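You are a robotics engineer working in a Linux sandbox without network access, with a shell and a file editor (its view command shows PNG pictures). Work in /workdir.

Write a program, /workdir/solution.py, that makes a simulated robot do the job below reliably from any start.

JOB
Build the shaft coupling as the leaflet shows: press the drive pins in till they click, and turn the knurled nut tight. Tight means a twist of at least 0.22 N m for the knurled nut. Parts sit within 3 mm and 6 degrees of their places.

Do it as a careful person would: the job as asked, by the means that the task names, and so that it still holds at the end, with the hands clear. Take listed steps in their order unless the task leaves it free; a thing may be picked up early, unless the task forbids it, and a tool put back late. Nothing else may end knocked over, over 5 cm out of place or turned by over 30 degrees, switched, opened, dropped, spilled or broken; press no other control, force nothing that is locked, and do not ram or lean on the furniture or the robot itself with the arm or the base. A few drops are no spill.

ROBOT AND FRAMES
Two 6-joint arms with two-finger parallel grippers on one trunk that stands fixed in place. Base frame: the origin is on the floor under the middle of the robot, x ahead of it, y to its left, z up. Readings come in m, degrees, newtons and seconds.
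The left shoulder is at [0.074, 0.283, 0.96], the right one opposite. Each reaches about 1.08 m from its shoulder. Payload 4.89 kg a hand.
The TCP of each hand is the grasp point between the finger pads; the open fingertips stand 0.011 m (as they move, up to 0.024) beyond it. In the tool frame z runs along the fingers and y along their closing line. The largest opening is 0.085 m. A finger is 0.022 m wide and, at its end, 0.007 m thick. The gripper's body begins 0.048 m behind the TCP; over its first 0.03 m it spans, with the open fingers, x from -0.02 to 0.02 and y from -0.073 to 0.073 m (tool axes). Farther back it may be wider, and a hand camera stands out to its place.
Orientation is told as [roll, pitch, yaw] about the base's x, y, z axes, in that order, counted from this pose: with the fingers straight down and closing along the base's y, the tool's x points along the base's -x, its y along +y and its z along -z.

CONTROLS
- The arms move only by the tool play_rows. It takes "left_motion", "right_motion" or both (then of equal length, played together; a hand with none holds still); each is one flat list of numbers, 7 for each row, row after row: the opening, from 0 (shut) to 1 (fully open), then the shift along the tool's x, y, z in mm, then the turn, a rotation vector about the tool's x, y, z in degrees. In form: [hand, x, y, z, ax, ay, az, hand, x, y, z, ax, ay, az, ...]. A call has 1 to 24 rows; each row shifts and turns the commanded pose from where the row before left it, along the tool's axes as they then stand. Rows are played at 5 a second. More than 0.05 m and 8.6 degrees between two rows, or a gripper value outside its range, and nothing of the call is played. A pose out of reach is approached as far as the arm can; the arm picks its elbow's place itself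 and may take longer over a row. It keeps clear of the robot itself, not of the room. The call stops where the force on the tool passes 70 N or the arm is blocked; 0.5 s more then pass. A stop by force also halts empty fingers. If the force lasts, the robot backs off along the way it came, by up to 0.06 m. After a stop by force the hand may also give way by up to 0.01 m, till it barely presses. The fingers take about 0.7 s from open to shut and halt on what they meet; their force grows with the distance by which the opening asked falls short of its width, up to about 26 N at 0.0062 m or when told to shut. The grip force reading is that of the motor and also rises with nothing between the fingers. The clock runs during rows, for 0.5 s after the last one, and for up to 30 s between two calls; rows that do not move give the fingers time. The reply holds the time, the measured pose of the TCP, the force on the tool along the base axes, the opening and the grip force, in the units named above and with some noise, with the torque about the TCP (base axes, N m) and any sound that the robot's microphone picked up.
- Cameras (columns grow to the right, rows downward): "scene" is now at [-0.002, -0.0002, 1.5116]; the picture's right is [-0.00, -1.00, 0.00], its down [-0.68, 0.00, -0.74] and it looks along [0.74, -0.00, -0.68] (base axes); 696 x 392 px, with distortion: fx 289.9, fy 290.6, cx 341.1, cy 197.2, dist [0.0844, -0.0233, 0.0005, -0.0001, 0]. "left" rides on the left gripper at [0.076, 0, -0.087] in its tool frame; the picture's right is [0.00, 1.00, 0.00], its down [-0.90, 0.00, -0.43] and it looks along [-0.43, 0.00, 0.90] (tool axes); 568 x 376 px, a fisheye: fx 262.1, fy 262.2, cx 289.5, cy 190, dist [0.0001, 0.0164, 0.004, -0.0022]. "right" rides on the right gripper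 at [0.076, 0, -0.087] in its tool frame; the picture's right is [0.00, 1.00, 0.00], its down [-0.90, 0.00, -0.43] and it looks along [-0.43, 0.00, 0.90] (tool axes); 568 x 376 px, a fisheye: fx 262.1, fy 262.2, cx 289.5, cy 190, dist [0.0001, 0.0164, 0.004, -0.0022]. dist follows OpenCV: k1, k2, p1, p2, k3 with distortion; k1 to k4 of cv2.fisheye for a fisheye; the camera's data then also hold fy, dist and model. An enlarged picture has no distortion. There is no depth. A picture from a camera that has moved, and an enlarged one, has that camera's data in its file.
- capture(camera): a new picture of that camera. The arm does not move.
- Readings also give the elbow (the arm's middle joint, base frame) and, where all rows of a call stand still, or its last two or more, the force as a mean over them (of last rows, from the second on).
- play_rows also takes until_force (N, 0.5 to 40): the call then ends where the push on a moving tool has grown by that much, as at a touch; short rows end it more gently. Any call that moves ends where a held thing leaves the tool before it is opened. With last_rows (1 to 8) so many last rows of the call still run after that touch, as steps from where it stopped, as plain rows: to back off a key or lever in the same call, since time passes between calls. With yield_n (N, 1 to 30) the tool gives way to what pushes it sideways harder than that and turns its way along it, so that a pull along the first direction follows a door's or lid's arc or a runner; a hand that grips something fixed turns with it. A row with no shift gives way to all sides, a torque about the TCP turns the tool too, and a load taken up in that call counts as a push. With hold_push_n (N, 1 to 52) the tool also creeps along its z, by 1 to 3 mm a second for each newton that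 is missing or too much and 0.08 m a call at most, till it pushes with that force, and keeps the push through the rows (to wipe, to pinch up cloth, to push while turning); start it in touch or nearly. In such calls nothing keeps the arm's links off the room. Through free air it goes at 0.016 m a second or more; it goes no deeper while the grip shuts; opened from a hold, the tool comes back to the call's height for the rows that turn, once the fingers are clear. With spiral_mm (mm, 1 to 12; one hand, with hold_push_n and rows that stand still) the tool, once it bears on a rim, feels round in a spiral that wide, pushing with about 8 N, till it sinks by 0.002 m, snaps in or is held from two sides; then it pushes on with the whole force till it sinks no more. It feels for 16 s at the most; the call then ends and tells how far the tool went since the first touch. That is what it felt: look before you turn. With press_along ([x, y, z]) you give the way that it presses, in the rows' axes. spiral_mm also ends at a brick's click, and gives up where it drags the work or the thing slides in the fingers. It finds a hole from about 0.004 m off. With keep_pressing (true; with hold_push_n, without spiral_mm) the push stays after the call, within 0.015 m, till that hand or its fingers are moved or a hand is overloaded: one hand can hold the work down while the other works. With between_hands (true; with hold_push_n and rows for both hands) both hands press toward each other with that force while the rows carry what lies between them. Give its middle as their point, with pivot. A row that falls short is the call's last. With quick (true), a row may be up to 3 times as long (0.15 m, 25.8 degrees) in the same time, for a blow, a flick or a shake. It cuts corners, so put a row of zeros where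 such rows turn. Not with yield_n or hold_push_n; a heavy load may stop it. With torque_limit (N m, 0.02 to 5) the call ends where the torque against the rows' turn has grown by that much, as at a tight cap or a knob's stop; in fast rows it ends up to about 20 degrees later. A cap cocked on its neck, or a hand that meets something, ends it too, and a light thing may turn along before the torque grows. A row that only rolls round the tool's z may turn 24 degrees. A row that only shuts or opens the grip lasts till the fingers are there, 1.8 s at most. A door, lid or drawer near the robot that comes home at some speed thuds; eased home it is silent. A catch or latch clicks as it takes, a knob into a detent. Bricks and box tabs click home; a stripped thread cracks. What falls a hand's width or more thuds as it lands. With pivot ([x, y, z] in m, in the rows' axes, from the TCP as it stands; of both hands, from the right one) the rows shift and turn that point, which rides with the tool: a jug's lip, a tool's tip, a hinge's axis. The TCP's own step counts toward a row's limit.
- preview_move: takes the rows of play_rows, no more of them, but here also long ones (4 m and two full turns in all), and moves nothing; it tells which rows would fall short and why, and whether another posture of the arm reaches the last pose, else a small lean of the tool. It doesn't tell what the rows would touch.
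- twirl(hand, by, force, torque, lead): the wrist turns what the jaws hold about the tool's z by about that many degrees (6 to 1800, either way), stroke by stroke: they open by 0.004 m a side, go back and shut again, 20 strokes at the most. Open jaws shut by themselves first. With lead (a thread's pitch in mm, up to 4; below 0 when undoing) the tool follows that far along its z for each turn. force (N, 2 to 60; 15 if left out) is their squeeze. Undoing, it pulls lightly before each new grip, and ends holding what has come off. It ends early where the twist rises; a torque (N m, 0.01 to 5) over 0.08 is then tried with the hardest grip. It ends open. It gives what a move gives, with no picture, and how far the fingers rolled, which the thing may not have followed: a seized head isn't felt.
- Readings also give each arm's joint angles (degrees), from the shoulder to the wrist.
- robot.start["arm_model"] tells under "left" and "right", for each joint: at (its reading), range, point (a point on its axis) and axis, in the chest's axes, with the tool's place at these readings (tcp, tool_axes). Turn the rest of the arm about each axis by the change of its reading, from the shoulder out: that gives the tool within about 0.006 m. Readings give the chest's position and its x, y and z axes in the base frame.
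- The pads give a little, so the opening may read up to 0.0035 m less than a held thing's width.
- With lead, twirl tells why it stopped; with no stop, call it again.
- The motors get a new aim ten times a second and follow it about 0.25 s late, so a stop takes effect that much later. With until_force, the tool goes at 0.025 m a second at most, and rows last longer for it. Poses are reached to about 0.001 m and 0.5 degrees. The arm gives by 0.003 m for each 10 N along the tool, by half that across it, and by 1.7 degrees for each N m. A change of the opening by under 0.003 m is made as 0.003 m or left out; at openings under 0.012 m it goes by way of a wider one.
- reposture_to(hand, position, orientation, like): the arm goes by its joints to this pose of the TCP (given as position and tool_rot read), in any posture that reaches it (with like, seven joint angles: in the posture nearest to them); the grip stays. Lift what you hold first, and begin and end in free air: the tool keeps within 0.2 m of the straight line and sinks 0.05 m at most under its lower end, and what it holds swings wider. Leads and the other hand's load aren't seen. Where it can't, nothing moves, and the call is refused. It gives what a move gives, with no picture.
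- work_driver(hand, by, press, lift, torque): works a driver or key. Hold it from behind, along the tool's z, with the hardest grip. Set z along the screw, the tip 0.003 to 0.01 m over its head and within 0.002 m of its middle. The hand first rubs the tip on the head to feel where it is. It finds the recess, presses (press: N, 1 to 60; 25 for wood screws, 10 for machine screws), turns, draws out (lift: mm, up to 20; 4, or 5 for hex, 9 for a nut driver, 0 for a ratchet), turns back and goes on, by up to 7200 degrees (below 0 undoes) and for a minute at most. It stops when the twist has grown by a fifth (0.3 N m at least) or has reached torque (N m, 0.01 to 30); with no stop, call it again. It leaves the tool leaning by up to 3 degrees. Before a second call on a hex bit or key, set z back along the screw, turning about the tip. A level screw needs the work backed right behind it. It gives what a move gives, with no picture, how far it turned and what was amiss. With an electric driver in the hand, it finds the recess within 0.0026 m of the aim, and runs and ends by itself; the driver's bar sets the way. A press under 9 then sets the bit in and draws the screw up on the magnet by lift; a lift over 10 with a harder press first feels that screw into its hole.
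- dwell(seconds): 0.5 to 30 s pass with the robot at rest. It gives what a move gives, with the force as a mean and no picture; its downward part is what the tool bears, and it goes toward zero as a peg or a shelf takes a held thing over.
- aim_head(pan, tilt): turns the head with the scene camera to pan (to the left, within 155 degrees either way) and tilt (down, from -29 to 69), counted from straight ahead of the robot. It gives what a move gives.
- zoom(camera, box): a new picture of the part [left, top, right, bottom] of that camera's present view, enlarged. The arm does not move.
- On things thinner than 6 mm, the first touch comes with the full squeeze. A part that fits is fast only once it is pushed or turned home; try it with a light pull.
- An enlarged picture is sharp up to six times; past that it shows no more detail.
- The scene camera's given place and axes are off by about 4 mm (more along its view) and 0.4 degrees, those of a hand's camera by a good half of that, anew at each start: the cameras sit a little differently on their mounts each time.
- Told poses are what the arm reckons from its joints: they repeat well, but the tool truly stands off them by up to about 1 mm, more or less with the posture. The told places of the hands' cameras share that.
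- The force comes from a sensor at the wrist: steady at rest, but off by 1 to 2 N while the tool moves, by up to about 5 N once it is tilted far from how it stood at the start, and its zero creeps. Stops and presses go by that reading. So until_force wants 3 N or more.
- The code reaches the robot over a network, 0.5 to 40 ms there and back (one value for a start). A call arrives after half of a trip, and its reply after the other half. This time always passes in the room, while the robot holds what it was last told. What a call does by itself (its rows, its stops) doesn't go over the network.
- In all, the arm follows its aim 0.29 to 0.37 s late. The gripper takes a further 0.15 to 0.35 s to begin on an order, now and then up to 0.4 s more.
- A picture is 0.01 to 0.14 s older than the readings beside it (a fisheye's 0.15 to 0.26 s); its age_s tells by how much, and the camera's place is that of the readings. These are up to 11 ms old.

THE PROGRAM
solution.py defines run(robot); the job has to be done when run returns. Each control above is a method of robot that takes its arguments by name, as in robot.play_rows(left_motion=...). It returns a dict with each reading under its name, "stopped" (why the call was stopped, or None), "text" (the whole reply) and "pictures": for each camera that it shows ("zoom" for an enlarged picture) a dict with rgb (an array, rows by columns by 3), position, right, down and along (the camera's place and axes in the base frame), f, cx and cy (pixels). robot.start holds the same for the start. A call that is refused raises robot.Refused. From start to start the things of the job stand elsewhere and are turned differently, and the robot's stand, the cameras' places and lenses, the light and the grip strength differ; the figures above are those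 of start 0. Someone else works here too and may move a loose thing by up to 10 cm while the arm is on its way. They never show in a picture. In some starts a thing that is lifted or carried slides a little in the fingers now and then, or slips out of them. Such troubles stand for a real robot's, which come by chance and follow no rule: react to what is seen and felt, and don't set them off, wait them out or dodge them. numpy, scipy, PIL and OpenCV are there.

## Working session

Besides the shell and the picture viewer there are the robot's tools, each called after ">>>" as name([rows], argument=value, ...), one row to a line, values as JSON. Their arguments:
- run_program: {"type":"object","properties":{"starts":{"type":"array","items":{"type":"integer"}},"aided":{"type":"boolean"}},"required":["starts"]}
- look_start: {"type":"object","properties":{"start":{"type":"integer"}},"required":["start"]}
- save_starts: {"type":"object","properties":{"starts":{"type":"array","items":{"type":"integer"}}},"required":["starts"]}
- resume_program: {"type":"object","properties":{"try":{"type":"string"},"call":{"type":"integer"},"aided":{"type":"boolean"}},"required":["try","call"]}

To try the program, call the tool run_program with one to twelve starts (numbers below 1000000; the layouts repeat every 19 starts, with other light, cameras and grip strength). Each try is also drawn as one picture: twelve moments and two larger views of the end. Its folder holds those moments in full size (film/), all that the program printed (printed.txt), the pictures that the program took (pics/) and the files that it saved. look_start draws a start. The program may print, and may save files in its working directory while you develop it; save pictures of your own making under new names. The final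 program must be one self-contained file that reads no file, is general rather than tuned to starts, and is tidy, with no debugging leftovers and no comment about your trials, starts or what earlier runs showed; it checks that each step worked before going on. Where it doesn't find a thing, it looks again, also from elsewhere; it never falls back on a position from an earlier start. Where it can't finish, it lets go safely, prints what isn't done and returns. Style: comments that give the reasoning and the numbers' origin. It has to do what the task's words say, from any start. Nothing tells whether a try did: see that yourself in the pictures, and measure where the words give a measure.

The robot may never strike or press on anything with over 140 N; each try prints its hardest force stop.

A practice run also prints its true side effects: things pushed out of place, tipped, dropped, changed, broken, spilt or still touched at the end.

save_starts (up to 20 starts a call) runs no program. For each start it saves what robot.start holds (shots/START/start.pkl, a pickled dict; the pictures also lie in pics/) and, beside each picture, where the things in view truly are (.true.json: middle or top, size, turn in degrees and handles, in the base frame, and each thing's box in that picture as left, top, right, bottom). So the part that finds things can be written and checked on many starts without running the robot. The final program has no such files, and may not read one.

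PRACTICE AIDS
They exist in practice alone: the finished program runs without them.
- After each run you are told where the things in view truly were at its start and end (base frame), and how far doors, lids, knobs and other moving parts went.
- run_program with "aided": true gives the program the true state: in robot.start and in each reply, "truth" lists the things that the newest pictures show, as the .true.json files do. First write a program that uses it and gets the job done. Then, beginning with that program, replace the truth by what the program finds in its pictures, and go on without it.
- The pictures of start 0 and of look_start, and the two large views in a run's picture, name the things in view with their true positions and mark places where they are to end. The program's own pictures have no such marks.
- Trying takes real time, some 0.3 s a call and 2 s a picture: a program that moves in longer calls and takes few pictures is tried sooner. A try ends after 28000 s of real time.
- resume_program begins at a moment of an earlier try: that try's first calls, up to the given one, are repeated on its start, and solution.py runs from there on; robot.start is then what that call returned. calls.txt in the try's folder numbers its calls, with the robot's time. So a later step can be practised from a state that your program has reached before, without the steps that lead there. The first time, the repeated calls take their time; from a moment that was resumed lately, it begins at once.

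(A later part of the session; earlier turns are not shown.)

View /workdir/tmp/m.png

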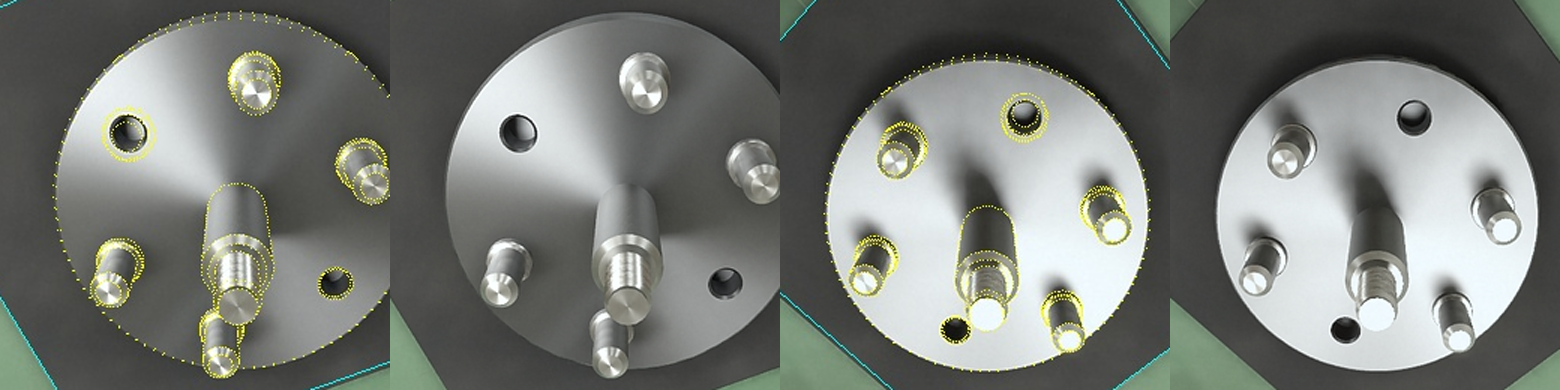

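```bash
cd /workdir && awk '/^#####/{p=($2 ~ /start(213)$/)} p' tmp/s23.txt | cut -c1-140 | grep -v "LOST at" | head -110
```

```text
##### 023_start213 layout 4 [856 1753s The coupling is built, and its nut has been turned to 0.33 N m.
   [40 78s] == drive pin right tilt 30 cost 3.0 [0.949 0.024 0.
     [48 96s] * play_rows stopped in row 5 (right hand): the held thing left the tool;  [] []
     [53 104s] around [6, 6, 1, 1, 1, 2, 1] [('thick washer',  ([ 0.844, -0.028, 0.762]),  ([-0.98, 0.19, 0. ])), ('drive pin',  ([0.973, 0.
     [149 282s] == drive pin right tilt -30 cost 8.5 [0.973 0.044 0.747] SPOT [0.734 0.168 0.749]
     [167 325s] == drive pin left tilt -60 cost 6.8 [0.715 0.175 0.747] SPOT [0.715 0.205 0.74 ]
   [328 583s] == rubber bush left tilt 0 cost 1.4 [ 0.639 -0.04
     [338 602s] INJECT rubber bush [-0.018 -0.03 0.139]
     [339 604s] * play_rows ['heard: thud'] []
     [357 628s] find [0, 1, 1, 1, 1, 1, 1] [('rubber bush',  ([ 0.776, -0.021, 0.798]),  ([-0.25, 0.25, 0.93]))] strange []
     [357 628s] == rubber bush right tilt -30 cost 9.9 [ 0.776 -0.021 0.798] SPOT [0.71 0.171 0.751]
     [369 680s] held 0.77 [ 0.8 0. -0.8] [-0. -2.2 -0. ]
     [375 688s] == rubber bush right tilt -50 cost 6.5 [0.7 0.175 0.751] 
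     [384 709s] INJECT rubber bush [ 0.039 -0.022 0.075]
   [400 726s] == rubber bush right tilt 10 cost 3.3 [ 0.87  -0.
     [403 737s] not there
     [417 756s] find [0, 1, 1, 1, 1, 1, 1] [('rubber bush',  ([ 0.821, -0.02 , 0.791]),  ([0.02, 0.4 , 0.92]))] strange [ ([ 0.85, -0.03, 0.
     [417 756s] TAMP
     [437 798s] inspect 0.36 [ 0.4 0.2 16.2]
     [437 798s] find [0, 1, 1, 1, 1, 1, 1] [('rubber bush',  ([ 0.818, -0.018, 0.796]),  ([0.03, 0.37, 0.93]))] strange [ ([ 0.85, -0.03, 0.
     [437 798s] == rubber bush right tilt -20 cost 8.2 [ 0.818 -0.018 0.796] SPOT [0.7 0.175 0.74 ]
     [448 842s] * play_rows stopped in row 17 (right hand): the held thing left the tool;  [] []
     [449 842s] held 0.51 [-2.3 0. -2.6] [ 0.4 6.3 -0.3]
   [457 852s] == rubber bush right tilt 0 cost 1.1 [0.7   0.175
     [459 855s] not there
   [510 941s] == hub flange right tilt 0 cost 2.0 [ 0.864 -0.26
     [521 968s] INJECT hub flange [-0.001 -0. 0.127]
     [522 970s] * play_rows ['heard: thud'] []
     [541 995s] find [0, 0, 0, 0, 1, 1, 1] [] strange [ ([0.79, 0.07, 0.75]),  ([ 0.86, -0.01, 0.75]),  ([ 0.83, -0.07, 0.75])]
   [541 995s] == collared bush right tilt 0 cost 2.5 [ 0.827 -0
     [552 1024s] INJECT collared bush [ 0.008 -0.02 0.104]
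     [558 1034s] around [0, 0, 0, 0, 1, 1, 1] [('collared bush',  ([ 0.812, -0.098, 0.761]),  ([-0.2 , 0.96, 0.2 ]))] strange []
     [558 1034s] == collared bush right tilt 70 cost 7.9 [ 0.812 -0.098 0.761] 
     [560 1037s] sight resting 0.51 [ 0.812 -0.098 0.76 ] [-0.21 0.96 0.2 ]
     [560 1037s] sight any 0.70 [ 0.811 -0.097 0.759] [-0.2 0.93 0.3 ]
     [560 1037s] no plan after sight
     [560 1037s] == collared bush right tilt -10 cost 9.2 [ 0.811 -0.097 0.759] SPOT [0.718 0.184 0.753]
   [594 1119s] == thick washer right tilt 0 cost 1.9 [ 0.646 -0
     [604 1142s] INJECT thick washer [-0.095 -0.236 0.052]
   [610 1152s] == thick washer right tilt 0 cost 1.3 [ 0.708 -0
     [626 1177s] INJECT FLIP
     [626 1177s] == knurled nut right tilt 125 cost 11.4 [ 0.934 -0.418 0.748] SPOT [ 0.813 -0.425 0.756]
     [644 1207s] == knurled nut right tilt 30 cost 3.8 [ 0.805 -0.425 0.756] SPOT [ 0.775 -0.425 0.74 ]
   [661 1234s] == knurled nut right tilt 0 cost 0.7 [ 0.775 -0.
     [671 1249s] * play_rows stopped in row 6 (right hand): the held thing left the tool;  [] []
   [676 1256s] == knurled nut right tilt 0 cost 0.7 [ 0.776 -0.
     [693 1300s] twirl 120.0 the grip shut on nothing
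     [694 1302s] twirl 0.0 the jaws are shut, and hold nothing
     [707 1313s] == knurled nut right tilt -10 cost 3.4 [ 0.881 -0.001 0.748] SPOT [ 0.775 -0.185 0.74 ]
     [710 1323s] not there
     [724 1339s] inspect 0.54 [-0.3 -0.2 -1.4]
     [724 1339s] find [0, 0, 0, 0, 0, 0, 0] [] strange []
     [726 1349s] find [0, 0, 0, 0, 0, 0, 0] [] strange []
     [729 1363s] find [0, 0, 0, 0, 0, 0, 1] [('knurled nut',  ([0.78 , 0.001, 0.836]),  ([-0. , -0.01, 1. ]))] strange [ ([ 0.86, -0.09, 0.7
   [729 1363s] == knurled nut right tilt 0 cost 0.5 [0.78  0.00
     [738 1391s] twirl -250.0 it has come off its thread and is still held
     [744 1399s] NOT IN
     [745 1400s] PUT ASIDE
     [751 1416s] == knurled nut right tilt 125 cost 11.3 [ 0.806 -0.322 0.748] SPOT [ 0.783 -0.319 0.756]
     [766 1441s] == knurled nut right tilt -50 cost 5.6 [ 0.775 -0.32 0.756] SPOT [ 0.745 -0.32 0.74 ]
     [776 1459s] * play_rows stopped in row 5 (right hand): the held thing left the tool;  [] []
   [781 1467s] == knurled nut right tilt 0 cost 0.7 [ 0.75  -0.
     [793 1488s] NOT IN
     [794 1489s] PUT ASIDE
     [800 1505s] == knurled nut right tilt 125 cost 11.0 [ 0.805 -0.32 0.748] SPOT [ 0.783 -0.319 0.756]
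     [817 1531s] == knurled nut right tilt 30 cost 3.8 [ 0.775 -0.32 0.756] SPOT [ 0.745 -0.32 0.74 ]
     [819 1535s] sight known 0.44 [ 0.778 -0.322 0.757] [-0.37 -0.93 0. ]
     [819 1535s] sight any 0.25 [ 0.775 -0.324 0.755] [-0.96 0.24 -0.11]
```

```bash
cd /workdir && sed -n '/^\[676 /,$p' runs/023_start213/log.txt | sed 's/array//g' | grep -v "coupling\|seen \[" | cut -c1-130 | head -90; grep -A14 "^\[69[0-4]\]" runs/023_start213/texts.txt | grep -i "stopped\|rolled\|^\[\|right_position\|moment" | cut -c1-200
```

```text
[676 1256s] around [0, 0, 0, 0, 0, 0, 1] [] strange [([ 0.85, -0.08,  0.75])]
[676 1256s] == knurled nut right tilt 0 cost 0.7 [ 0.776 -0.356  0.748] 
[678 1258s] sight known 0.61 [ 0.776 -0.356  0.748] [0. 0. 1.]
[684 1268s] gripped 0.0341 27.5 [0.9 0.4 0.2] [ 0.1  1.8 -0.2]
[687 1273s] held 0.66 [ 0.8  0.1 -0.8] [-0.1  0.   0. ]
[692 1280s] lowered True left 11.3 short 0.0 miss [-0.  0.] [-0.3  0.9 -0.1] 
[693 1300s] twirl 120.0 the grip shut on nothing
[694 1302s] twirl 0.0 the jaws are shut, and hold nothing
[697 1305s] inspect 0.59 [-0.4 -0.3 -0.1]
[707 1313s] scene [0, 0, 0, 0, 0, 0, 1] [] strange []
[707 1313s] == knurled nut right tilt -10 cost 3.4 [ 0.881 -0.001  0.748] SPOT [ 0.775 -0.185  0.74 ]
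[710 1323s] not there
[711 1323s] around [0, 0, 0, 0, 0, 0, 0] [] strange []
[721 1331s] scene [0, 0, 0, 0, 0, 0, 0] [] strange []
[724 1339s] inspect 0.54 [-0.3 -0.2 -1.4]
[724 1339s] find [0, 0, 0, 0, 0, 0, 0] [] strange []
[726 1349s] inspect 0.58 [-0.1 -0.2 -1.2]
[726 1349s] find [0, 0, 0, 0, 0, 0, 0] [] strange []
[729 1363s] inspect 0.66 [-0.2  0.3  0. ]
[729 1363s] find [0, 0, 0, 0, 0, 0, 1] [('knurled nut', ([0.78 , 0.001, 0.836]), ([-0.  , -0.01,  1.  ]))] strange [([ 0.86, -0.09
[729 1363s] == knurled nut right tilt 0 cost 0.5 [0.78  0.001 0.836] 
[731 1372s] sight known 0.64 [0.78  0.001 0.835] [ 0.   -0.01  1.  ]
[737 1381s] gripped 0.0335 28.3 [-0.2  0.4 -0.4] [-0.2  0.4  0.9]
[738 1391s] twirl -250.0 it has come off its thread and is still held
[741 1394s] held 0.67 [1.  0.3 1.3] [ 0.1 -0.7 -0. ]
[744 1399s] lowered False left 0.4 short 0.0 miss [ 0.3 -0.4] [-0.5  0.7  1.6] 
[744 1399s] NOT IN
[745 1400s] PUT ASIDE
[751 1416s] == knurled nut right tilt 125 cost 11.3 [ 0.806 -0.322  0.748] SPOT [ 0.783 -0.319  0.756]
[753 1420s] sight known 0.60 [ 0.806 -0.321  0.748] [ 0.  0. -1.]
[757 1426s] gripped 0.0333 28.1 [ 0.  -0.  -0.2] [-3.2 -2.6  0.1]
[760 1432s] held 0.67 [ 0.5 -0.1 -1. ] [-0.  -0.2  0. ]
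[766 1441s] == knurled nut right tilt -50 cost 5.6 [ 0.775 -0.32   0.756] SPOT [ 0.745 -0.32   0.74 ]
[769 1448s] sight known 0.63 [ 0.775 -0.319  0.757] [0.04 1.   0.  ]
[775 1458s] gripped 0.0328 27.9 [-0.5  0.2  0.5] [-0.9 -1.1  1.3]
[776 1459s]    * play_rows stopped in row 5 (right hand): the held thing left the tool; the commanded pose is now the measured one
[776 1459s] LOST at [ 0.775 -0.3    0.822]
[781 1467s] around [0, 0, 0, 0, 0, 0, 1] [] strange []
[781 1467s] == knurled nut right tilt 0 cost 0.7 [ 0.75  -0.393  0.748] 
[783 1470s] sight known 0.63 [ 0.75  -0.397  0.748] [0. 0. 1.]
[787 1476s] gripped 0.0341 28.2 [-0.3 -0.9 -0.2] [-0.3  0.7  0.5]
[790 1483s] held 0.62 [-0.7  0.2 -0.6] [ 0.1 -0.1 -0. ]
[793 1488s] lowered False left 0.1 short 0.0 miss [0.1 0.6] [0.  0.3 1.3] 
[793 1488s] NOT IN
[794 1489s] PUT ASIDE
[800 1505s] == knurled nut right tilt 125 cost 11.0 [ 0.805 -0.32   0.748] SPOT [ 0.783 -0.319  0.756]
[802 1508s] sight known 0.55 [ 0.805 -0.321  0.748] [-0. -0. -1.]
[808 1517s] gripped 0.0341 27.2 [0.2 0.1 0.5] [-2.   2.8  0.2]
[811 1522s] held 0.69 [ 0.7  0.6 -0.5] [ 0.   0.2 -0. ]
[817 1531s] == knurled nut right tilt 30 cost 3.8 [ 0.775 -0.32   0.756] SPOT [ 0.745 -0.32   0.74 ]
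[819 1535s] sight known 0.44 [ 0.778 -0.322  0.757] [-0.37 -0.93  0.  ]
[819 1535s] sight any 0.25 [ 0.775 -0.324  0.755] [-0.96  0.24 -0.11]
[825 1546s] gripped 0.0328 27.9 [-0.3  0.2  0.8] [-2.4  4.4  1.5]
[828 1551s] held 0.82 [ 0.1  0.1 -1. ] [-0.3  0.   0.2]
[834 1559s] == knurled nut right tilt 0 cost 0.7 [ 0.745 -0.32   0.748] 
[836 1561s] sight known 0.64 [ 0.745 -0.322  0.748] [0. 0. 1.]
[842 1570s] gripped 0.0341 27.3 [-0.1  0.1 -0.2] [0.3 0.9 1.2]
[845 1576s] held 0.65 [ 1.5 -0.1 -0.2] [ 0.1  0.3 -0. ]
[850 1582s] lowered True left 10.8 short 0.0 miss [-0.1  0.1] [-0.5  1.4  0.9] 
[851 1648s] twirl 960.0 None
[852 1712s] twirl 890.0 None
[853 1750s] twirl 318.0 the twist at the wrist rose to the torque asked for
[856 1753s] inspect 0.60 [-0.3  0.4  0.1]
[693] clock: 1299.5
left_moment: [0.13, 0.07, -0.02]
right_position: [0.7797, 0.0016, 0.865]
right_moment: [-0.1, -0.19, -0.01]
[694] clock: 1301.6
left_moment: [0.1, 0.01, -0.01]
right_position: [0.7796, 0.0019, 0.8651]
right_moment: [-0.11, -0.15, -0.02]
```

```bash
cd /workdir; ls; wc -l src/*.py dev/*.py; cat build.sh
```

```text
__pycache__
build.sh
dev
fit0.py
geo.py
lib0.py
mont.py
pics
resume.sh
runs
shots
solution.py
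src
start0
tmp
   395 src/a_geometry.py
   223 src/b_vision.py
   330 src/c_bench.py
   138 src/d_robot.py
   278 src/e_planner.py
   619 src/f_job.py
    30 dev/collect.py
    36 dev/debug.py
     9 dev/ed.py
     4 dev/load.py
    22 dev/nut.py
    11 dev/probe.py
    19 dev/resume.py
    10 dev/show_survey.py
    21 dev/state.py
    25 dev/summary.py
    22 dev/t_edge.py
     8 dev/t_flip.py
    21 dev/t_held.py
    13 dev/t_hunt.py
     9 dev/t_hunt2.py
     6 dev/t_kin.py
    22 dev/t_label.py
    16 dev/t_perch.py
    39 dev/t_plan.py
     9 dev/t_reg.py
     7 dev/t_stuck.py
    38 dev/t_survey.py
    28 dev/x_drop.py
    17 dev/x_grip.py
  2425 total
#!/bin/bash
# usage: build.sh extra.py ...   (concatenates the sources and any extra files into solution.py)
cd /workdir; cat src/[a-z]_*.py "$@" > solution.py; python3 -m py_compile solution.py
```

```bash
cd /workdir; cat src/e_planner.py
```

```text
# ---------------------------------------------------------------- planning

Step = namedtuple("Step", "width floor squeeze seat entry short")
# For each part, in mm. width: where it is gripped. floor: the height on it that the fingertips stay
# above (clear of the bench, of a pin's collar, of the pins that come up through the hub).
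# squeeze: the opening asked; all but the soft bush, which must stay round, get the full grip.
# seat: where its foot ends, over the base's face. entry: how far above that it first meets a close
# fit. short: how far above its seat it may be let go, to slide the rest.
STEPS = {kind: Step(*np.array(numbers) * MM) for kind, numbers in {
    "drive pin": (12, 18, 0, -12, 12, 0),
    "rubber bush": (22, 4, 19.8, 4, 24, 12),
    "spacer ring": (38, 2, 0, 0, 52, 32),
    "hub flange": (48, 20, 0, 10, 16, 4),
    "collared bush": (40, 27, 0, 16, 36, 12),
    "thick washer": (36, 2, 0, 54, 21, 8),
    "knurled nut": (33.4, 4, 0, 63.5, 12, 0)}.items()}
RELEASE_PLAY = 5 * MM  # by how much the fingers open to let go
# Tilts of the tool against the part's axis, about the closing line; below 0 the camera is on top.
# Far parts need them for reach, lying parts to be stood up.
TILTS = (0, -10, 10, -20, 20, -30, 30, -40, -50, -60, -70, -80, 60, 70, 80, -95, 95, -110, 110, -125, 125)
Plan = namedtuple("Plan", "cost arm part tilt T width places")


def is_lying(part):
    return abs(part.axis[2]) < 0.7


def is_askew(part):
    """A cramped part that does not stand upright is first set down in the open, gripped anyhow."""
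    return part.cramped and part.axis[2] < 0.95 and not len(part.shape.holes)


def holds(part, tilt):
    """[(tool pose, width)] for gripping a part at that tilt. A tilted pad (22 mm wide) meets the
    part near its lower corner; on a lying part that must stay off the bench."""
    if is_askew(part):
        return [rough_hold(part, tilt, heading(azimuth(part.axis) + yaw), aside * MM)
                for yaw in range(0, 360, 15) for aside in (0, -6, 6) if abs(tilt) < 45]
    step, sin, cos = STEPS[part.kind], abs(np.sin(np.radians(tilt))), abs(np.cos(np.radians(tilt)))
    width, height = step.width, step.floor + 11 * MM * sin
    if abs(tilt) > 90 and part.kind == "collared bush":  # from its foot's side it is taken by the body
        width, height = 28 * MM, (28 - 11 * sin) * MM
    elif abs(tilt) > 90 and part.axis[2] < -0.7:  # a ring that stands on its top
        height = part.shape.top - height
    elif abs(tilt) > 90:  # from the foot's side the pad passes over a pin's collar
        height += 13 * MM * cos / sin
    past_axis, spins = max(5, (11 + min(6, 0.4 * abs(tilt))) * cos) * MM, range(0, 360, 15)
    if abs(part.axis[2]) < 0.97:  # the fingers come straight down, so their closing line has to be level
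        spins = azimuth(np.cross(Z, part.axis) @ part.T[:3, :3]) + np.array([-90, 90])
    if is_lying(part):
        past_axis, spins = min(past_axis, width / 2 - 1.5 * MM), [spins[int(tilt < 0)]]
    tips = np.array([np.sign(tilt) * (past_axis - 11 * MM * cos), 0, height])
    R = rot(Y * -tilt) @ FINGERS_DOWN
    grip = pose(tips - R[:, 2] * tip_reach(width), R)
    return [(part.T @ pose(R=rot(Z * spin)) @ grip, width) for spin in spins]


def rough_hold(part, tilt, closing, aside):
    """A grip from above across the part's outline, with the pads' lower corner a little under its
    middle, and the pads so far aside of it."""
    across = rot(closing * tilt) @ np.cross(closing, -Z)
    R = np.array([across, closing, np.cross(across, closing)]).T
    outline = (np.vstack(part.hulls()) - part.middle) @ R
    span = outline[np.abs(outline[:, 0] - aside) < 15 * MM, 1]
    depth = 0.45 * (part.middle[2] - part.lowest()) - 11 * MM * abs(across[2])
    tips = part.middle + closing * (span.max() + span.min()) / 2 + aside * np.cross(closing, -Z) - depth * Z
    return pose(tips - R[:, 2] * tip_reach(np.ptp(span)), R), np.ptp(span)


def play(part):
    """By how much the fingers stand wider than a part that they come down on."""
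    return RELEASE_PLAY if part.cramped else 12 * MM


class Planner:
    """Chooses grips, places and ways that the arms reach and that keep clear of everything."""

    def __init__(self, bench, arms):
        self.bench, self.arms = bench, arms
        self.failed = []  # tool poses at which a grip came to nothing

    def crowding(self, arm, T, opening, things, least=1.2 * MM, load=None, margin=1.0):
        """The cost of a tool pose: 0 with room to spare, infinite where it is out of reach or too
        close. The wrist's housings are balls of 60 mm radius."""
        solved = arm.kinematics.solve(T, margin)
        if not solved:
            return np.inf
        fine, coarse = HandModel.points(opening)
        fine = fine if load is None else np.vstack([fine, load.skin()])
        cost = 0.0
        for points, need in ((solved[1], 0.08), (apply(T, fine), least), (apply(T, coarse), max(least, min(least + 4 * MM, 7 * MM)))):
            ample = need + 10 * MM
            gaps = np.r_[points[:, 2].min() - self.bench.height, distances(points, things, ample)]
            if gaps.min() < need:
                return np.inf
            cost += ((np.maximum(ample - gaps, 0) / (ample - need)) ** 2).sum()
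        return cost

    def hover(self, arm, T, things):
        """A pose over T, 5 cm up if that will do, at which the hand may open wide and look; or None."""
        for rise in (0.05, 0.075, 0.1, 0.035):
            if self.crowding(arm, shifted(T, rise * Z), FULL_OPENING, things, 8 * MM, margin=0.6) < np.inf:
                return shifted(T, rise * Z)
        return None

    @staticmethod
    def detour(arm, T):
        """A small cost for turning the wrist far from where it is or near to its stop, and for
        stretching the elbow."""
        _, _, elbow, _, _, last = arm.kinematics.solve(T)[0]
        return abs(last - arm.joints[-1]) / 400 + max(abs(last) - 130, 0) / 100 + max(40 - elbow, 0) / 15

    def best_pick(self, arm, part, tilt):
        """(cost, tool pose, width) for gripping a loose part at that tilt."""
        things, options = self.bench.things(but=[part]), []
        least = (-0.5 if part.cramped else 1.2) * MM  # to free a cramped part, the fingers may graze what is by it
        for T, width in holds(part, tilt):
            if any(np.abs((T - other) / [0.2, 0.2, 0.2, 4 * MM]).max() < 1 for other in self.failed):
                continue
            if (cost := self.crowding(arm, T, width + play(part), things, least)) < np.inf:
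                if is_askew(part):  # a narrow, centred grip holds best
                    cost += (0.2 * width + 0.3 * abs(apply(inverse(T), part.middle)[0])) / MM
                options.append((cost + self.detour(arm, T), T, width))
        for cost, T, width in sorted(options, key=lambda option: option[0]):
            if self.crowding(arm, shifted(T, 0.02 * Z), width + play(part), things, least) < np.inf:
                if self.hover(arm, T, things) is not None:
                    return cost, T, width
        return np.inf, None, 0.0

    def approach(self, place):
        """How far over its place a part is brought in: 15 mm over the top of what it goes on to."""
        if place not in self.bench.seats(place.kind):
            return 0.03
        on_shaft = gap(place.foot, self.bench.base.foot) < HOLE_CIRCLE / 2
        step = STEPS[place.kind]
        return 15 * MM + (SHAPES["base"].top - step.seat if on_shaft else step.entry)

    def best_place(self, arm, held, width, places, but=()):
        """(cost, place, tool pose there, how far short of it to let go) for a part in the tool frame."""
        step, things = STEPS[held.kind], self.bench.things(but)
        options = []
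        for place in places:
            seat = place in self.bench.seats(held.kind)
            if clearance(place.skin(), [part for part in self.bench.loose if part.perched and part not in but]) < 0:
                continue
            # The wrist turns the nut about the tool's own axis, so it has to be held on that.
            if seat and held.kind == "knurled nut" and (gap(held.foot, Z) > 1.8 * MM or held.axis[2] > -0.998):
                continue
            if is_lying(place) and abs(held.axis[1]) < 0.1:  # the closing line is to be level
                spins = [side - azimuth(held.T[1, :3]) for side in (-90, 90)]
            else:
                spins = range(0, 360, 60 if seat and len(held.shape.holes) else 15)
            for spin in spins:
                T = place.T @ pose(R=rot(Z * spin)) @ inverse(held.T)
                if arm.kinematics.solve(shifted(T, self.approach(place) * Z)) and arm.kinematics.solve(T):
                    shorts = np.arange(0, step.short * seat + MM, 4 * MM)
                    cost, short = min((self.crowding(arm, shifted(T, short * Z), width + RELEASE_PLAY, things)
                                       + short / 0.004, short) for short in shorts)
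                    if cost < np.inf:  # the shaft should not stand between the camera and the part
                        eye = apply(T, HAND_CAMERA[:3, 3]) + self.approach(place) * Z
                        hidden = self.bench.base.hides(place.skin()[::3] + self.approach(place) * Z, eye).mean()
                        options.append((cost + self.detour(arm, T) + 6 * hidden, place, T, short))
        for cost, place, T, short in sorted(options, key=lambda option: option[0]):
            over = shifted(T, self.approach(place) * Z)
            if self.crowding(arm, over, width, things, 6 * MM, held) < np.inf:
                if self.hover(arm, T, things + [place]) is not None:
                    return cost, place, T, short
        return np.inf, None, None, 0

    def plan(self, part, places, arms=None, tilts=TILTS):
        """The cheapest way to take the part to one of the places in one grip, or None."""
        best = None
        for tilt, arm in itertools.product(tilts, arms or self.arms):
            price = abs(tilt) / 12 + 0.6 * arm.parked
            if best and price >= best.cost:
                continue
            cost, T, width = self.best_pick(arm, part, tilt)
            if T is not None:
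                cost += price + self.best_place(arm, part.moved(inverse(T)), width, places, [part])[0]
                if cost < (best.cost if best else np.inf):
                    best = Plan(cost, arm, part, tilt, T, width, places)
        return best

    def choose(self, kind):
        """The next move for a part of that kind, or None. One that lies on the work goes first, then
        the one that needs the most tilt, while it has the choice of seats; one that no grip gets to a
        seat is first set down nearer."""
        parts, seats = [part for part in self.bench.loose if part.kind == kind], self.bench.seats(kind)

        def tilt_needed(part):
            return next((abs(tilt) for tilt in TILTS for arm in self.arms
                         if self.best_pick(arm, part, tilt)[1] is not None), None)

        for cramped in (False, True):
            for part in parts:
                part.cramped = part.perched or cramped
            tilts = {part: tilt for part in parts if (tilt := tilt_needed(part)) is not None}
            for part in sorted(tilts, key=lambda part: (not part.perched, -tilts[part], -part.middle[1])):
                for places in [seats] * (not is_askew(part)) + self.spots(part):
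                    if plan := self.plan(part, places):
                        return plan
        return None

    def touch(self, arm, points):
        """The best tool pose that has the shut fingertips on one of the points, or None. Of tilted
        fingertips it is the lower edge that touches."""
        options = []
        for point, tilt, spin in itertools.product(points, (0, 10, 20), range(0, 360, 30)):
            R = rot(tilt * heading(azimuth(arm.kinematics.root - point) + 90)) @ rot(Z * spin) @ FINGERS_DOWN
            edge = np.sign(np.round(R[2, :2], 2)) * [-11 * MM, -7 * MM]
            T = pose(point - R @ [*edge, tip_reach(0)], R)
            cost = self.crowding(arm, shifted(T, 6 * MM * Z), 0, self.bench.things(), 2 * MM)
            if cost < np.inf and arm.kinematics.solve(T):
                options.append((cost + tilt + self.detour(arm, T), T))
        options.sort(key=lambda option: option[0])
        return next((T for _, T in options if arm.kinematics.solve(shifted(T, 0.06 * Z), 0.6)), None)

    def spots(self, part):
        """Free places on the bench from which the part can go on, upright ones first: close to the
        arm that is nearer to the base, and, if it is laid down, with its top toward that arm."""
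        bench = self.bench
        root = min((arm.kinematics.root for arm in self.arms), key=lambda root: gap(root, bench.base.foot))
        grid = np.array([(x, y, bench.height) for x in np.arange(0.55, 0.9, 0.015) for y in np.arange(-0.5, 0.5, 0.015)])
        room = np.min([thing.distance(grid + 3 * MM * Z) for thing in bench.things(but=[part])], 0) - part.shape.radius
        face = bench.face()
        inside = (np.abs((grid - face.middle) @ face.T[:3, :2]) < face.half[:2] - 0.025 - part.shape.radius).all(1)
        reach = np.linalg.norm((grid - root)[:, :2], axis=1)
        worth = np.minimum(room, 0.06) - 0.05 * np.linalg.norm(grid - part.middle, axis=1) - 0.1 * np.maximum(reach - 0.75, 0)
        worth[~inside | (room < 0.025) | (reach > 0.86) | (np.linalg.norm(grid - part.middle, axis=1) < 0.03)] = -np.inf
        points = []
        while len(points) < 4 and worth.max() > -np.inf:
            points.append(grid[worth.argmax()])
            worth[np.linalg.norm(grid - points[-1], axis=1) < 0.1] = -np.inf
        return [[bench.resting(part.kind, lean, azimuth(root - point) + yaw, point) for yaw in yaws]
                for lean, yaws in zip(LEANS[part.kind], ([0], [0, -60, 60, -100, 100])) for point in points]

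    def viewpoint(self, arm, point, distance, spin):
        """A tool pose from which the hand's camera sees the point, or None. At spin 0 the camera is
        on the robot's side of the hand."""
        toward = azimuth(arm.kinematics.root - point)
        for tilt in range(0, 60, 10):
            R = tool_axes(tilt * heading(toward + 90), spin + toward - 180)
            T = pose(point - distance * R[:, 2], R)
            if self.crowding(arm, T, FULL_OPENING, self.bench.things(), 0.02) < np.inf:
                return T
        return None

    def route(self, arm, goal, room=0.02):
        """Poses from where the tool is to the goal, by way of a corner at either end: as low as is
        clear, so that a part that slips does not fall far, and drawn back toward the shoulder or
        aside where reach or the leaflet call for it. None if there is no such way."""
        ends, things = (arm.T, goal), self.bench.things()
        low = min(end[2, 3] for end in ends)

        def corner(k, rise, aside):
            outward = rot(Z * azimuth(ends[k][:3, 3] - arm.kinematics.root))
            return shifted(ends[k], Z * max(low + rise - ends[k][2, 3], 0) + outward @ [*aside, 0])

        def is_clear(T):
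            # Next to its ends, which were checked before, a way may have less room.
            away = min(np.linalg.norm(T[:3, 3] - end[:3, 3]) for end in ends)
            least = min(room, 0.15 * room + 0.25 * away)
            return away < 3 * MM or self.crowding(arm, T, arm.opening, things, least, arm.held, margin=0.5) < np.inf

        @functools.cache
        def leg(a, b):
            poses = arm.way(corner(*a), corner(*b))
            return poses if all(map(is_clear, poses)) else []

        asides = (0, 0), (-0.04, 0), (-0.08, 0), (-0.04, 0.06), (-0.04, -0.06), (-0.2, 0)
        choices = itertools.product((0, 0.03, 0.06, 0.1, 0.16), asides, asides)
        for rise, first, last in sorted(choices, key=lambda c: c[0] + 2 * (np.hypot(*c[1]) + np.hypot(*c[2]))):
            stops = (0, 0, (0, 0)), (0, rise, first), (1, rise, last), (1, 0, (0, 0))
            if leg(*stops[:2]) and leg(*stops[2:]) and leg(*stops[1:3]):
                return [T for pair in zip(stops, stops[1:]) for T in leg(*pair)]
        return self.route(arm, goal, 6 * MM) if room > 6 * MM else None
```

```bash
cd /workdir; cat src/f_job.py | head -330
```

```text
# ---------------------------------------------------------------- the job


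TIGHT = 0.33  # N m: half as much again as the job's 0.22, for the wrist sensor's creep
PITCH = 1.75  # mm: the coarse thread of the 12 mm shaft
# The least agreement of the edges for a part to count as seated. The bush must not pass when it hangs
# aslant; seated metal shows less than loose metal, for the parts round it hide it and mirror in it.
PLAIN_TO_SEE = {"rubber": 0.8, "brass": 0.5, "grey": 0.38}
# How a fingertip pushes a part home: from how far over its seated top to how far under, and the force.
# A pin snaps in at under 20 N, for which the arm gives by 6 mm; a wedged bush only has to be set straight.
TAMPS = {"drive pin": (0.016, 0.01, 25), "rubber bush": (0.028, 0, 9)}
SLIP = "left the tool"  # the robot's words when a held thing slips


class Lost(Exception):
    """The part has left the fingers."""


def around(point, half, below=0.0, above=0.0):
    """The corners of a level square about a point, at two heights."""
    return point + np.array(list(itertools.product((-half, half), (-half, half), (-below, above))))


class Job:
    def __init__(self, robot):
        self.robot, self.reading, self.heard = robot, dict(robot.start), ""
        self.arms = [Arm(self, hand) for hand in HANDS]
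        self.bench = self.planner = None
        self.scene_shift = np.zeros(3)
        self.fast = set()  # the seats whose pin has been pressed in, or whose nut has been turned tight
        self.tamped = set()  # the seats whose part has been pushed down since it was put there
        self.twirls = 14  # calls left for the nut: enough to turn it on, off and on again

    def call(self, control, **arguments):
        reply = getattr(self.robot, control)(**arguments)
        self.reading.update(reply)
        self.heard += "".join(line for line in reply["text"].splitlines() if line.startswith("heard"))
        dev_call(self, control, arguments, reply)  # DEV
        return reply

    def run(self):
        self.set_up()
        for kind, count in NEEDED.items():
            # Beyond one move for each part, there are some for regrips and for parts that slip.
            for _ in range(count + 12):
                if self.bench.seats(kind):
                    self.advance(kind)
            if self.bench.seats(kind):
                raise Unfinished(f"a {kind} would not go in")

    def withdraw(self):
        """Sets down what is still held, and takes the hands clear."""
        for arm in self.arms:
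            if arm.held:
                try:
                    self.put_aside(arm)
                except (Unfinished, Lost):
                    self.let_go_here(arm)
            elif self.planner and not arm.parked:
                arm.width = arm.opening
                self.rise(arm)
        self.park()

    def undone(self):
        if not self.bench:
            return dict(NEEDED)
        return {kind: len(self.bench.seats(kind)) for kind in NEEDED if self.bench.seats(kind)}

    # ------------------------------------------------------------ getting about

    def park(self, but=None):
        """Takes the arms beside the trunk, off the bench and out of the head camera's view."""
        for arm in self.arms:
            if arm is not but and not arm.parked:
                goal = pose([0.42, 0.56 * arm.kinematics.side, 1.0], FINGERS_DOWN)
                if self.planner:
                    self.travel(arm, goal)
                else:
                    arm.move(*arm.way(arm.T, goal))
                arm.parked = True

    def travel(self, arm, goal):
        if arm.parked:
            self.park(but=arm)
            arm.parked = False

        def go():
            poses = self.planner.route(arm, goal)
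            if poses is None:
                raise Unfinished("there is no clear way for the arm")
            return arm.move(*poses)

        if stopped := self.carry(arm, go):
            raise Unfinished(f"the arm was stopped on its way: {stopped}")

    def carry(self, arm, move, tries=4):
        """Makes a move, and returns why it was stopped; raises Lost if the held part is gone. The pads
        give, so the opening reads up to 3.5 mm under a held part's width. The soft bush is held so
        lightly that the robot may take it for slipped; if a look shows it there, the move goes on."""
        for _ in range(tries):
            stopped = move()
            slipped = arm.held and SLIP in (stopped or "")
            if arm.held and arm.opening < arm.width - 4.5 * MM or slipped and not STEPS[arm.held.kind].squeeze:
                raise Lost
            if not slipped:
                break
            self.measure_held(arm)
        return stopped

    def shift(self, arm, goal, tries=4, **options):
        """Carries the held part straight to a pose."""
        return self.carry(arm, lambda: arm.move(goal, **options), tries)

    # ------------------------------------------------------------ looking

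    def scene(self):
        """The bench from the head: an overview and six enlarged tiles, at about 1 mm a pixel."""
        self.park()
        camera = self.call("capture", camera="scene")["pictures"]["scene"]
        T = pose(camera["position"], np.array([camera["right"], camera["down"], camera["along"]]).T)

        def tile(xs, ys, height):
            corners = np.array(list(itertools.product(xs, ys, (USUAL_BENCH, USUAL_BENCH + height))))
            return self.call("zoom", camera="scene", box=picture_box(camera, T, corners))["pictures"]["zoom"]

        overview = tile((0.5, 1.15), (-0.55, 0.55), 0.36)
        tiles = [tile(xs, (y - 0.22, y + 0.22), 0.05) for xs in ((0.8, 1.15), (0.55, 0.83)) for y in (-0.42, 0.42, 0)]
        view = View(stitch(overview, tiles, 1300))
        view.set_mount(pose(self.scene_shift @ view.told[:3, :3]))
        return view

    def set_up(self):
        self.call("aim_head", pan=0, tilt=43)
        view = self.scene()
        bench = self.bench = Bench(view)
        self.planner = Planner(bench, self.arms)
        seen_from_head = bench.base.foot.copy()
        for arm in self.arms:
            self.calibrate(arm)
        # The hands have measured the base and felt its height; that sets the head camera right.
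        self.scene_shift = bench.base.foot - seen_from_head
        view.set_mount(pose(self.scene_shift @ view.told[:3, :3]))
        bench.height = bench.base.foot[2] + SHAPES["base"].foot - MAT
        bench.map_furniture(view)
        bench.survey(view)
        dev_view(self, view, "scene")  # DEV

    def calibrate(self, arm):
        """Finds how the hand's camera really sits, from pictures of the base with the wrist turned
        three ways, and from feeling the height of the base's face."""
        bench, sightings = self.bench, []
        for spin in (-100, 0, 100):
            T = self.planner.viewpoint(arm, bench.base.foot + 0.02 * Z, 0.125, spin)
            if T is not None:
                self.travel(arm, T)
                view = arm.look(around(bench.base.foot, 0.085, 0.02, 0.03))
                if self.measure_coupling(view, 0.025, loosely=True):
                    points, normals, _ = view.outline([bench.base])
                    found, pixels = view.match(points, normals, 2)
                    sightings.append((view, apply(inverse(bench.base.T), points[found]), pixels[found], normals[found]))
        if len(sightings) < 2:
            raise Unfinished(f"the {arm.hand} hand's camera does not find the base flange")
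        between_holes = apply(bench.base.T, np.array([46 * MM * heading(30 + 60 * k) for k in range(6)]))
        felt = self.poke(arm, between_holes, 0.018, 0.022, 3)
        start = pose([*bench.base.foot[:2], felt or bench.base.foot[2]], bench.base.T[:3, :3])

        def unpack(x):
            return pose(x[:3] * MM, rot(x[3:6])), start @ pose(x[6:9] * MM, rot(x[9] * Z))

        def errors(x):
            mount, base = unpack(x)
            result = []
            for (view, points, pixels, normals), arm_error in zip(sightings, x[10:].reshape(-1, 3)):
                view.set_mount(mount)
                result.append(((view.project(apply(base, points) + arm_error * MM) - pixels) * normals).sum(1))
            return np.concatenate(result)

        # Slacks from the manual: the mount is off by 2.5 mm and 0.25 degrees, the arm by under 1 mm.
        slack = np.array([2.5] * 3 + [0.25] * 3 + [10, 10, 0.15 if felt else 5, 2] + [0.3] * 3 * len(sightings))
        x = np.zeros(len(slack))
        for spread in (30, 1):
            x = robust_fit(errors, x, slack, spread)
        arm.mount, base = unpack(x)
        bench.move_coupling(base @ inverse(bench.base.T))
        dbg("calibrated", arm.hand, x.round(2), bench.base.foot.round(4), "rms", np.median(np.abs(errors(x))))  # DEV

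    def poke(self, arm, points, above, below, force):
        """Comes down on one of the points with the shut fingers, from so far above it to so far below
        or until they push with that force. Returns the height at which they were stopped, or None."""
        T = self.planner.touch(arm, points)
        if T is None:
            return None
        arm.grip(0.0)
        self.travel(arm, shifted(T, 0.06 * Z))
        arm.move(shifted(T, above * Z), step=0.02, rest=0)
        touched = arm.move(shifted(T, -below * Z), step=force / 3 * MM, until_force=force)
        height = apply(arm.T, HandModel.points(0)[0])[:, 2].min()
        dbg("touch", bool(touched), "%.1f" % ((height - points[0][2]) / MM), arm.force, arm.opening)  # DEV
        arm.move(shifted(T, 0.06 * Z), step=0.02, rest=0)
        arm.grip(FULL_OPENING)
        return height if touched else None

    def measure_coupling(self, view, span=4 * MM, hiders=(), loosely=False):
        """Sets the coupling where this view shows it: the arm's own error changes with its posture."""
        parts = self.bench.coupling()
        shift = pose(view.search(parts, span, hiders)[1])
        for slack in [(5, 5, 5, 0, 0, 2)] * 2 * loosely + [(1.5, 1.5, 0.7, 0, 0, 0.3)]:
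            shift = view.refine([part.moved(shift) for part in parts], slack, hiders) @ shift
        score = view.score([part.moved(shift) for part in parts], hiders)
        dbg("coupling", "%.2f" % score, ((apply(shift, parts[0].foot) - parts[0].foot) / MM).round(2), rotvec(shift[:3, :3]).round(2))  # DEV
        seen = score > 0.3 and len(view.outline(parts, hiders)[0]) > 120
        if seen:
            self.bench.move_coupling(shift)
        return seen

    def measure_held(self, arm):
        """Sets the held part where a close look shows it, and returns by how much its ends have moved.
        Most likely it is where it was or has slid straight down, so that is tried first."""
        T, hiders = arm.T, self.bench.coupling()
        part, closing = arm.held.moved(T), T[:3, 1]
        view = arm.look(np.vstack(part.hulls(9 * MM)))
        level = unit(np.cross(closing, Z))
        frame = np.array([level, closing, np.cross(level, closing)]).T
        best, found = 0.25, None
        likely = [(0, sunk, 2) for sunk in (0, 3, 6, 9)]
        for swung, sunk, span in likely + [(swung, 3, 10) for swung in (0, -7, 7, -14, 14, -21, 21, -30, 30)]:
            if best > 0.8 and span > 2:
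                break
            guess = part.moved(shifted(turned(np.eye(4), rot(closing * swung), T[:3, 3] + 0.018 * T[:3, 2]), -sunk * MM * Z))
            # Squeezed, the bush looks farther off than it is; it is not shifted sideways on that account.
            sideways = 0.0 if STEPS[part.kind].squeeze and span == 2 else 1.0
            guess = guess.moved(pose(view.search([guess], span * MM, hiders, (sideways * level, frame[:, 2]))[1]))
            for _ in range(2):
                slack = (0.25 * span * sideways, 0.4, 2, 0.5, 3, 2 * len(part.shape.holes))
                guess = guess.moved(view.refine([guess], slack, hiders, frame=frame))
            score = view.score([guess], hiders) - 0.003 * abs(swung) - 0.012 * gap(guess.middle, part.middle) / MM
            if score > best:
                best, found = score, guess
        if found is None:
            dbg("held not seen", best)  # DEV
            dev_view(self, view, "held", arm)  # DEV
            if STEPS[part.kind].squeeze:
                raise Lost
            return 0.0  # the opening shows that a hard part is still there
        dbg("held", "%.2f" % best, ((found.middle - part.middle) @ T[:3, :3] / MM).round(1), (rotvec(found.T[:3, :3] @ part.T[:3, :3].T) @ T[:3, :3]).round(1))  # DEV
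        arm.held = found.moved(inverse(T))
        dev_view(self, view, "held", arm)  # DEV
        return np.linalg.norm(found.middle - part.middle) + np.linalg.norm(found.axis - part.axis) * part.radius

    def look_around(self, arm, point):
        """Surveys the bench round the point, as far as someone may have moved a part."""
        view = arm.look(around(point, 0.15))
        self.bench.survey(view)
        dev_view(self, view, "around")  # DEV

    def missing(self, kind):
        return len(self.bench.seats(kind)) > sum(part.kind == kind for part in self.bench.loose)

    def find(self, kind):
        """Looks from one place after another, and yields whenever that may be enough: when all parts
        of that kind are accounted for. It looks from the head, closely at the coupling and at all that
        is in doubt, then all over the bench."""
        bench = self.bench
        if not self.missing(kind):
            yield
        view = self.scene()
        bench.survey(view)
        # From the head, a shadow or a corner can pass for a part; it is not followed up twice.
        bench.loose = [part for part in bench.loose if not any(map(part.is_like, bench.not_there))]
        dev_view(self, view, "scene")  # DEV
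        doubts = [bench.base, *bench.strange]
        if not self.missing(kind):
            bench.strange = []  # shadows and reflections, most likely, since nothing is missing
            yield
            doubts += [part for part in bench.loose if part.kind == kind]
            bench.loose = [part for part in bench.loose if part.kind != kind]
        close = [(thing.middle, 0.125, spin) for spin in (0, 110, -110) for thing in doubts]
        wide = [(np.array([x, y, bench.height]), 0.2, 0) for y in np.linspace(-0.52, 0.52, 5) for x in (0.68, 0.95)]
        for point, distance, spin in close + wide:
            arm = min(self.arms, key=lambda arm: gap(arm.kinematics.root, point) + 0.1 * arm.parked)
            T = self.planner.viewpoint(arm, point, distance, spin)
            if T is None or self.planner.route(arm, T) is None:
                continue
            self.travel(arm, T)
            view = arm.look(around(point, 0.08 if distance < 0.2 else 0.15, 0.02, 0.02))
            bench.survey(view)
            if gap(point, bench.base.foot) < 0.01 and self.measure_coupling(view):
                # What seems to stand behind the coupling may as well hang on it.
                bench.loose = [part for part in bench.loose if part.kind != kind or part.perched
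                               or not bench.base.hides(part.skin(), view.eye).any()]
                for seat in bench.seats(kind):
                    self.check_seat(view, seat)
            if self.missing(kind) and distance < 0.2:
                bench.hunt(view, kind, point, 0.075)
            dev_view(self, view, "find")  # DEV
            if not self.missing(kind):
                yield
                if distance > 0.125:
                    break
                bench.loose = [part for part in bench.loose if part.kind != kind or not part.perched]
        yield

    # ------------------------------------------------------------ one part

    def advance(self, kind):
        """Makes one move toward getting another part of that kind on to its seat."""
        for _ in self.find(kind):
            if not self.bench.seats(kind):
                return
            for part in self.bench.loose:
                if seat := self.hanging_on(part):
                    self.bench.loose.remove(part)
                    self.tamp(seat)
                    return
            if plan := self.planner.choose(kind):
                break
        else:
            raise Unfinished(f"no {kind} is to be seen where a hand can take it")
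        dbg("==", kind, plan.arm.hand, "tilt", plan.tilt, "cost %.1f" % plan.cost, plan.part.middle.round(3), "" if plan.places[0] in self.bench.free_seats else "SPOT %s" % plan.places[0].foot.round(3))  # DEV
        try:
            if self.pick(plan):
                self.put(plan.arm, plan.places)
        except Lost:
            dbg("LOST at", plan.arm.T[:3, 3].round(3))  # DEV
            self.rise(plan.arm)
            self.call("dwell", seconds=3)  # a part that fell may still be rolling
            self.look_around(plan.arm, np.array([*plan.arm.T[:2, 3], self.bench.height]))
```

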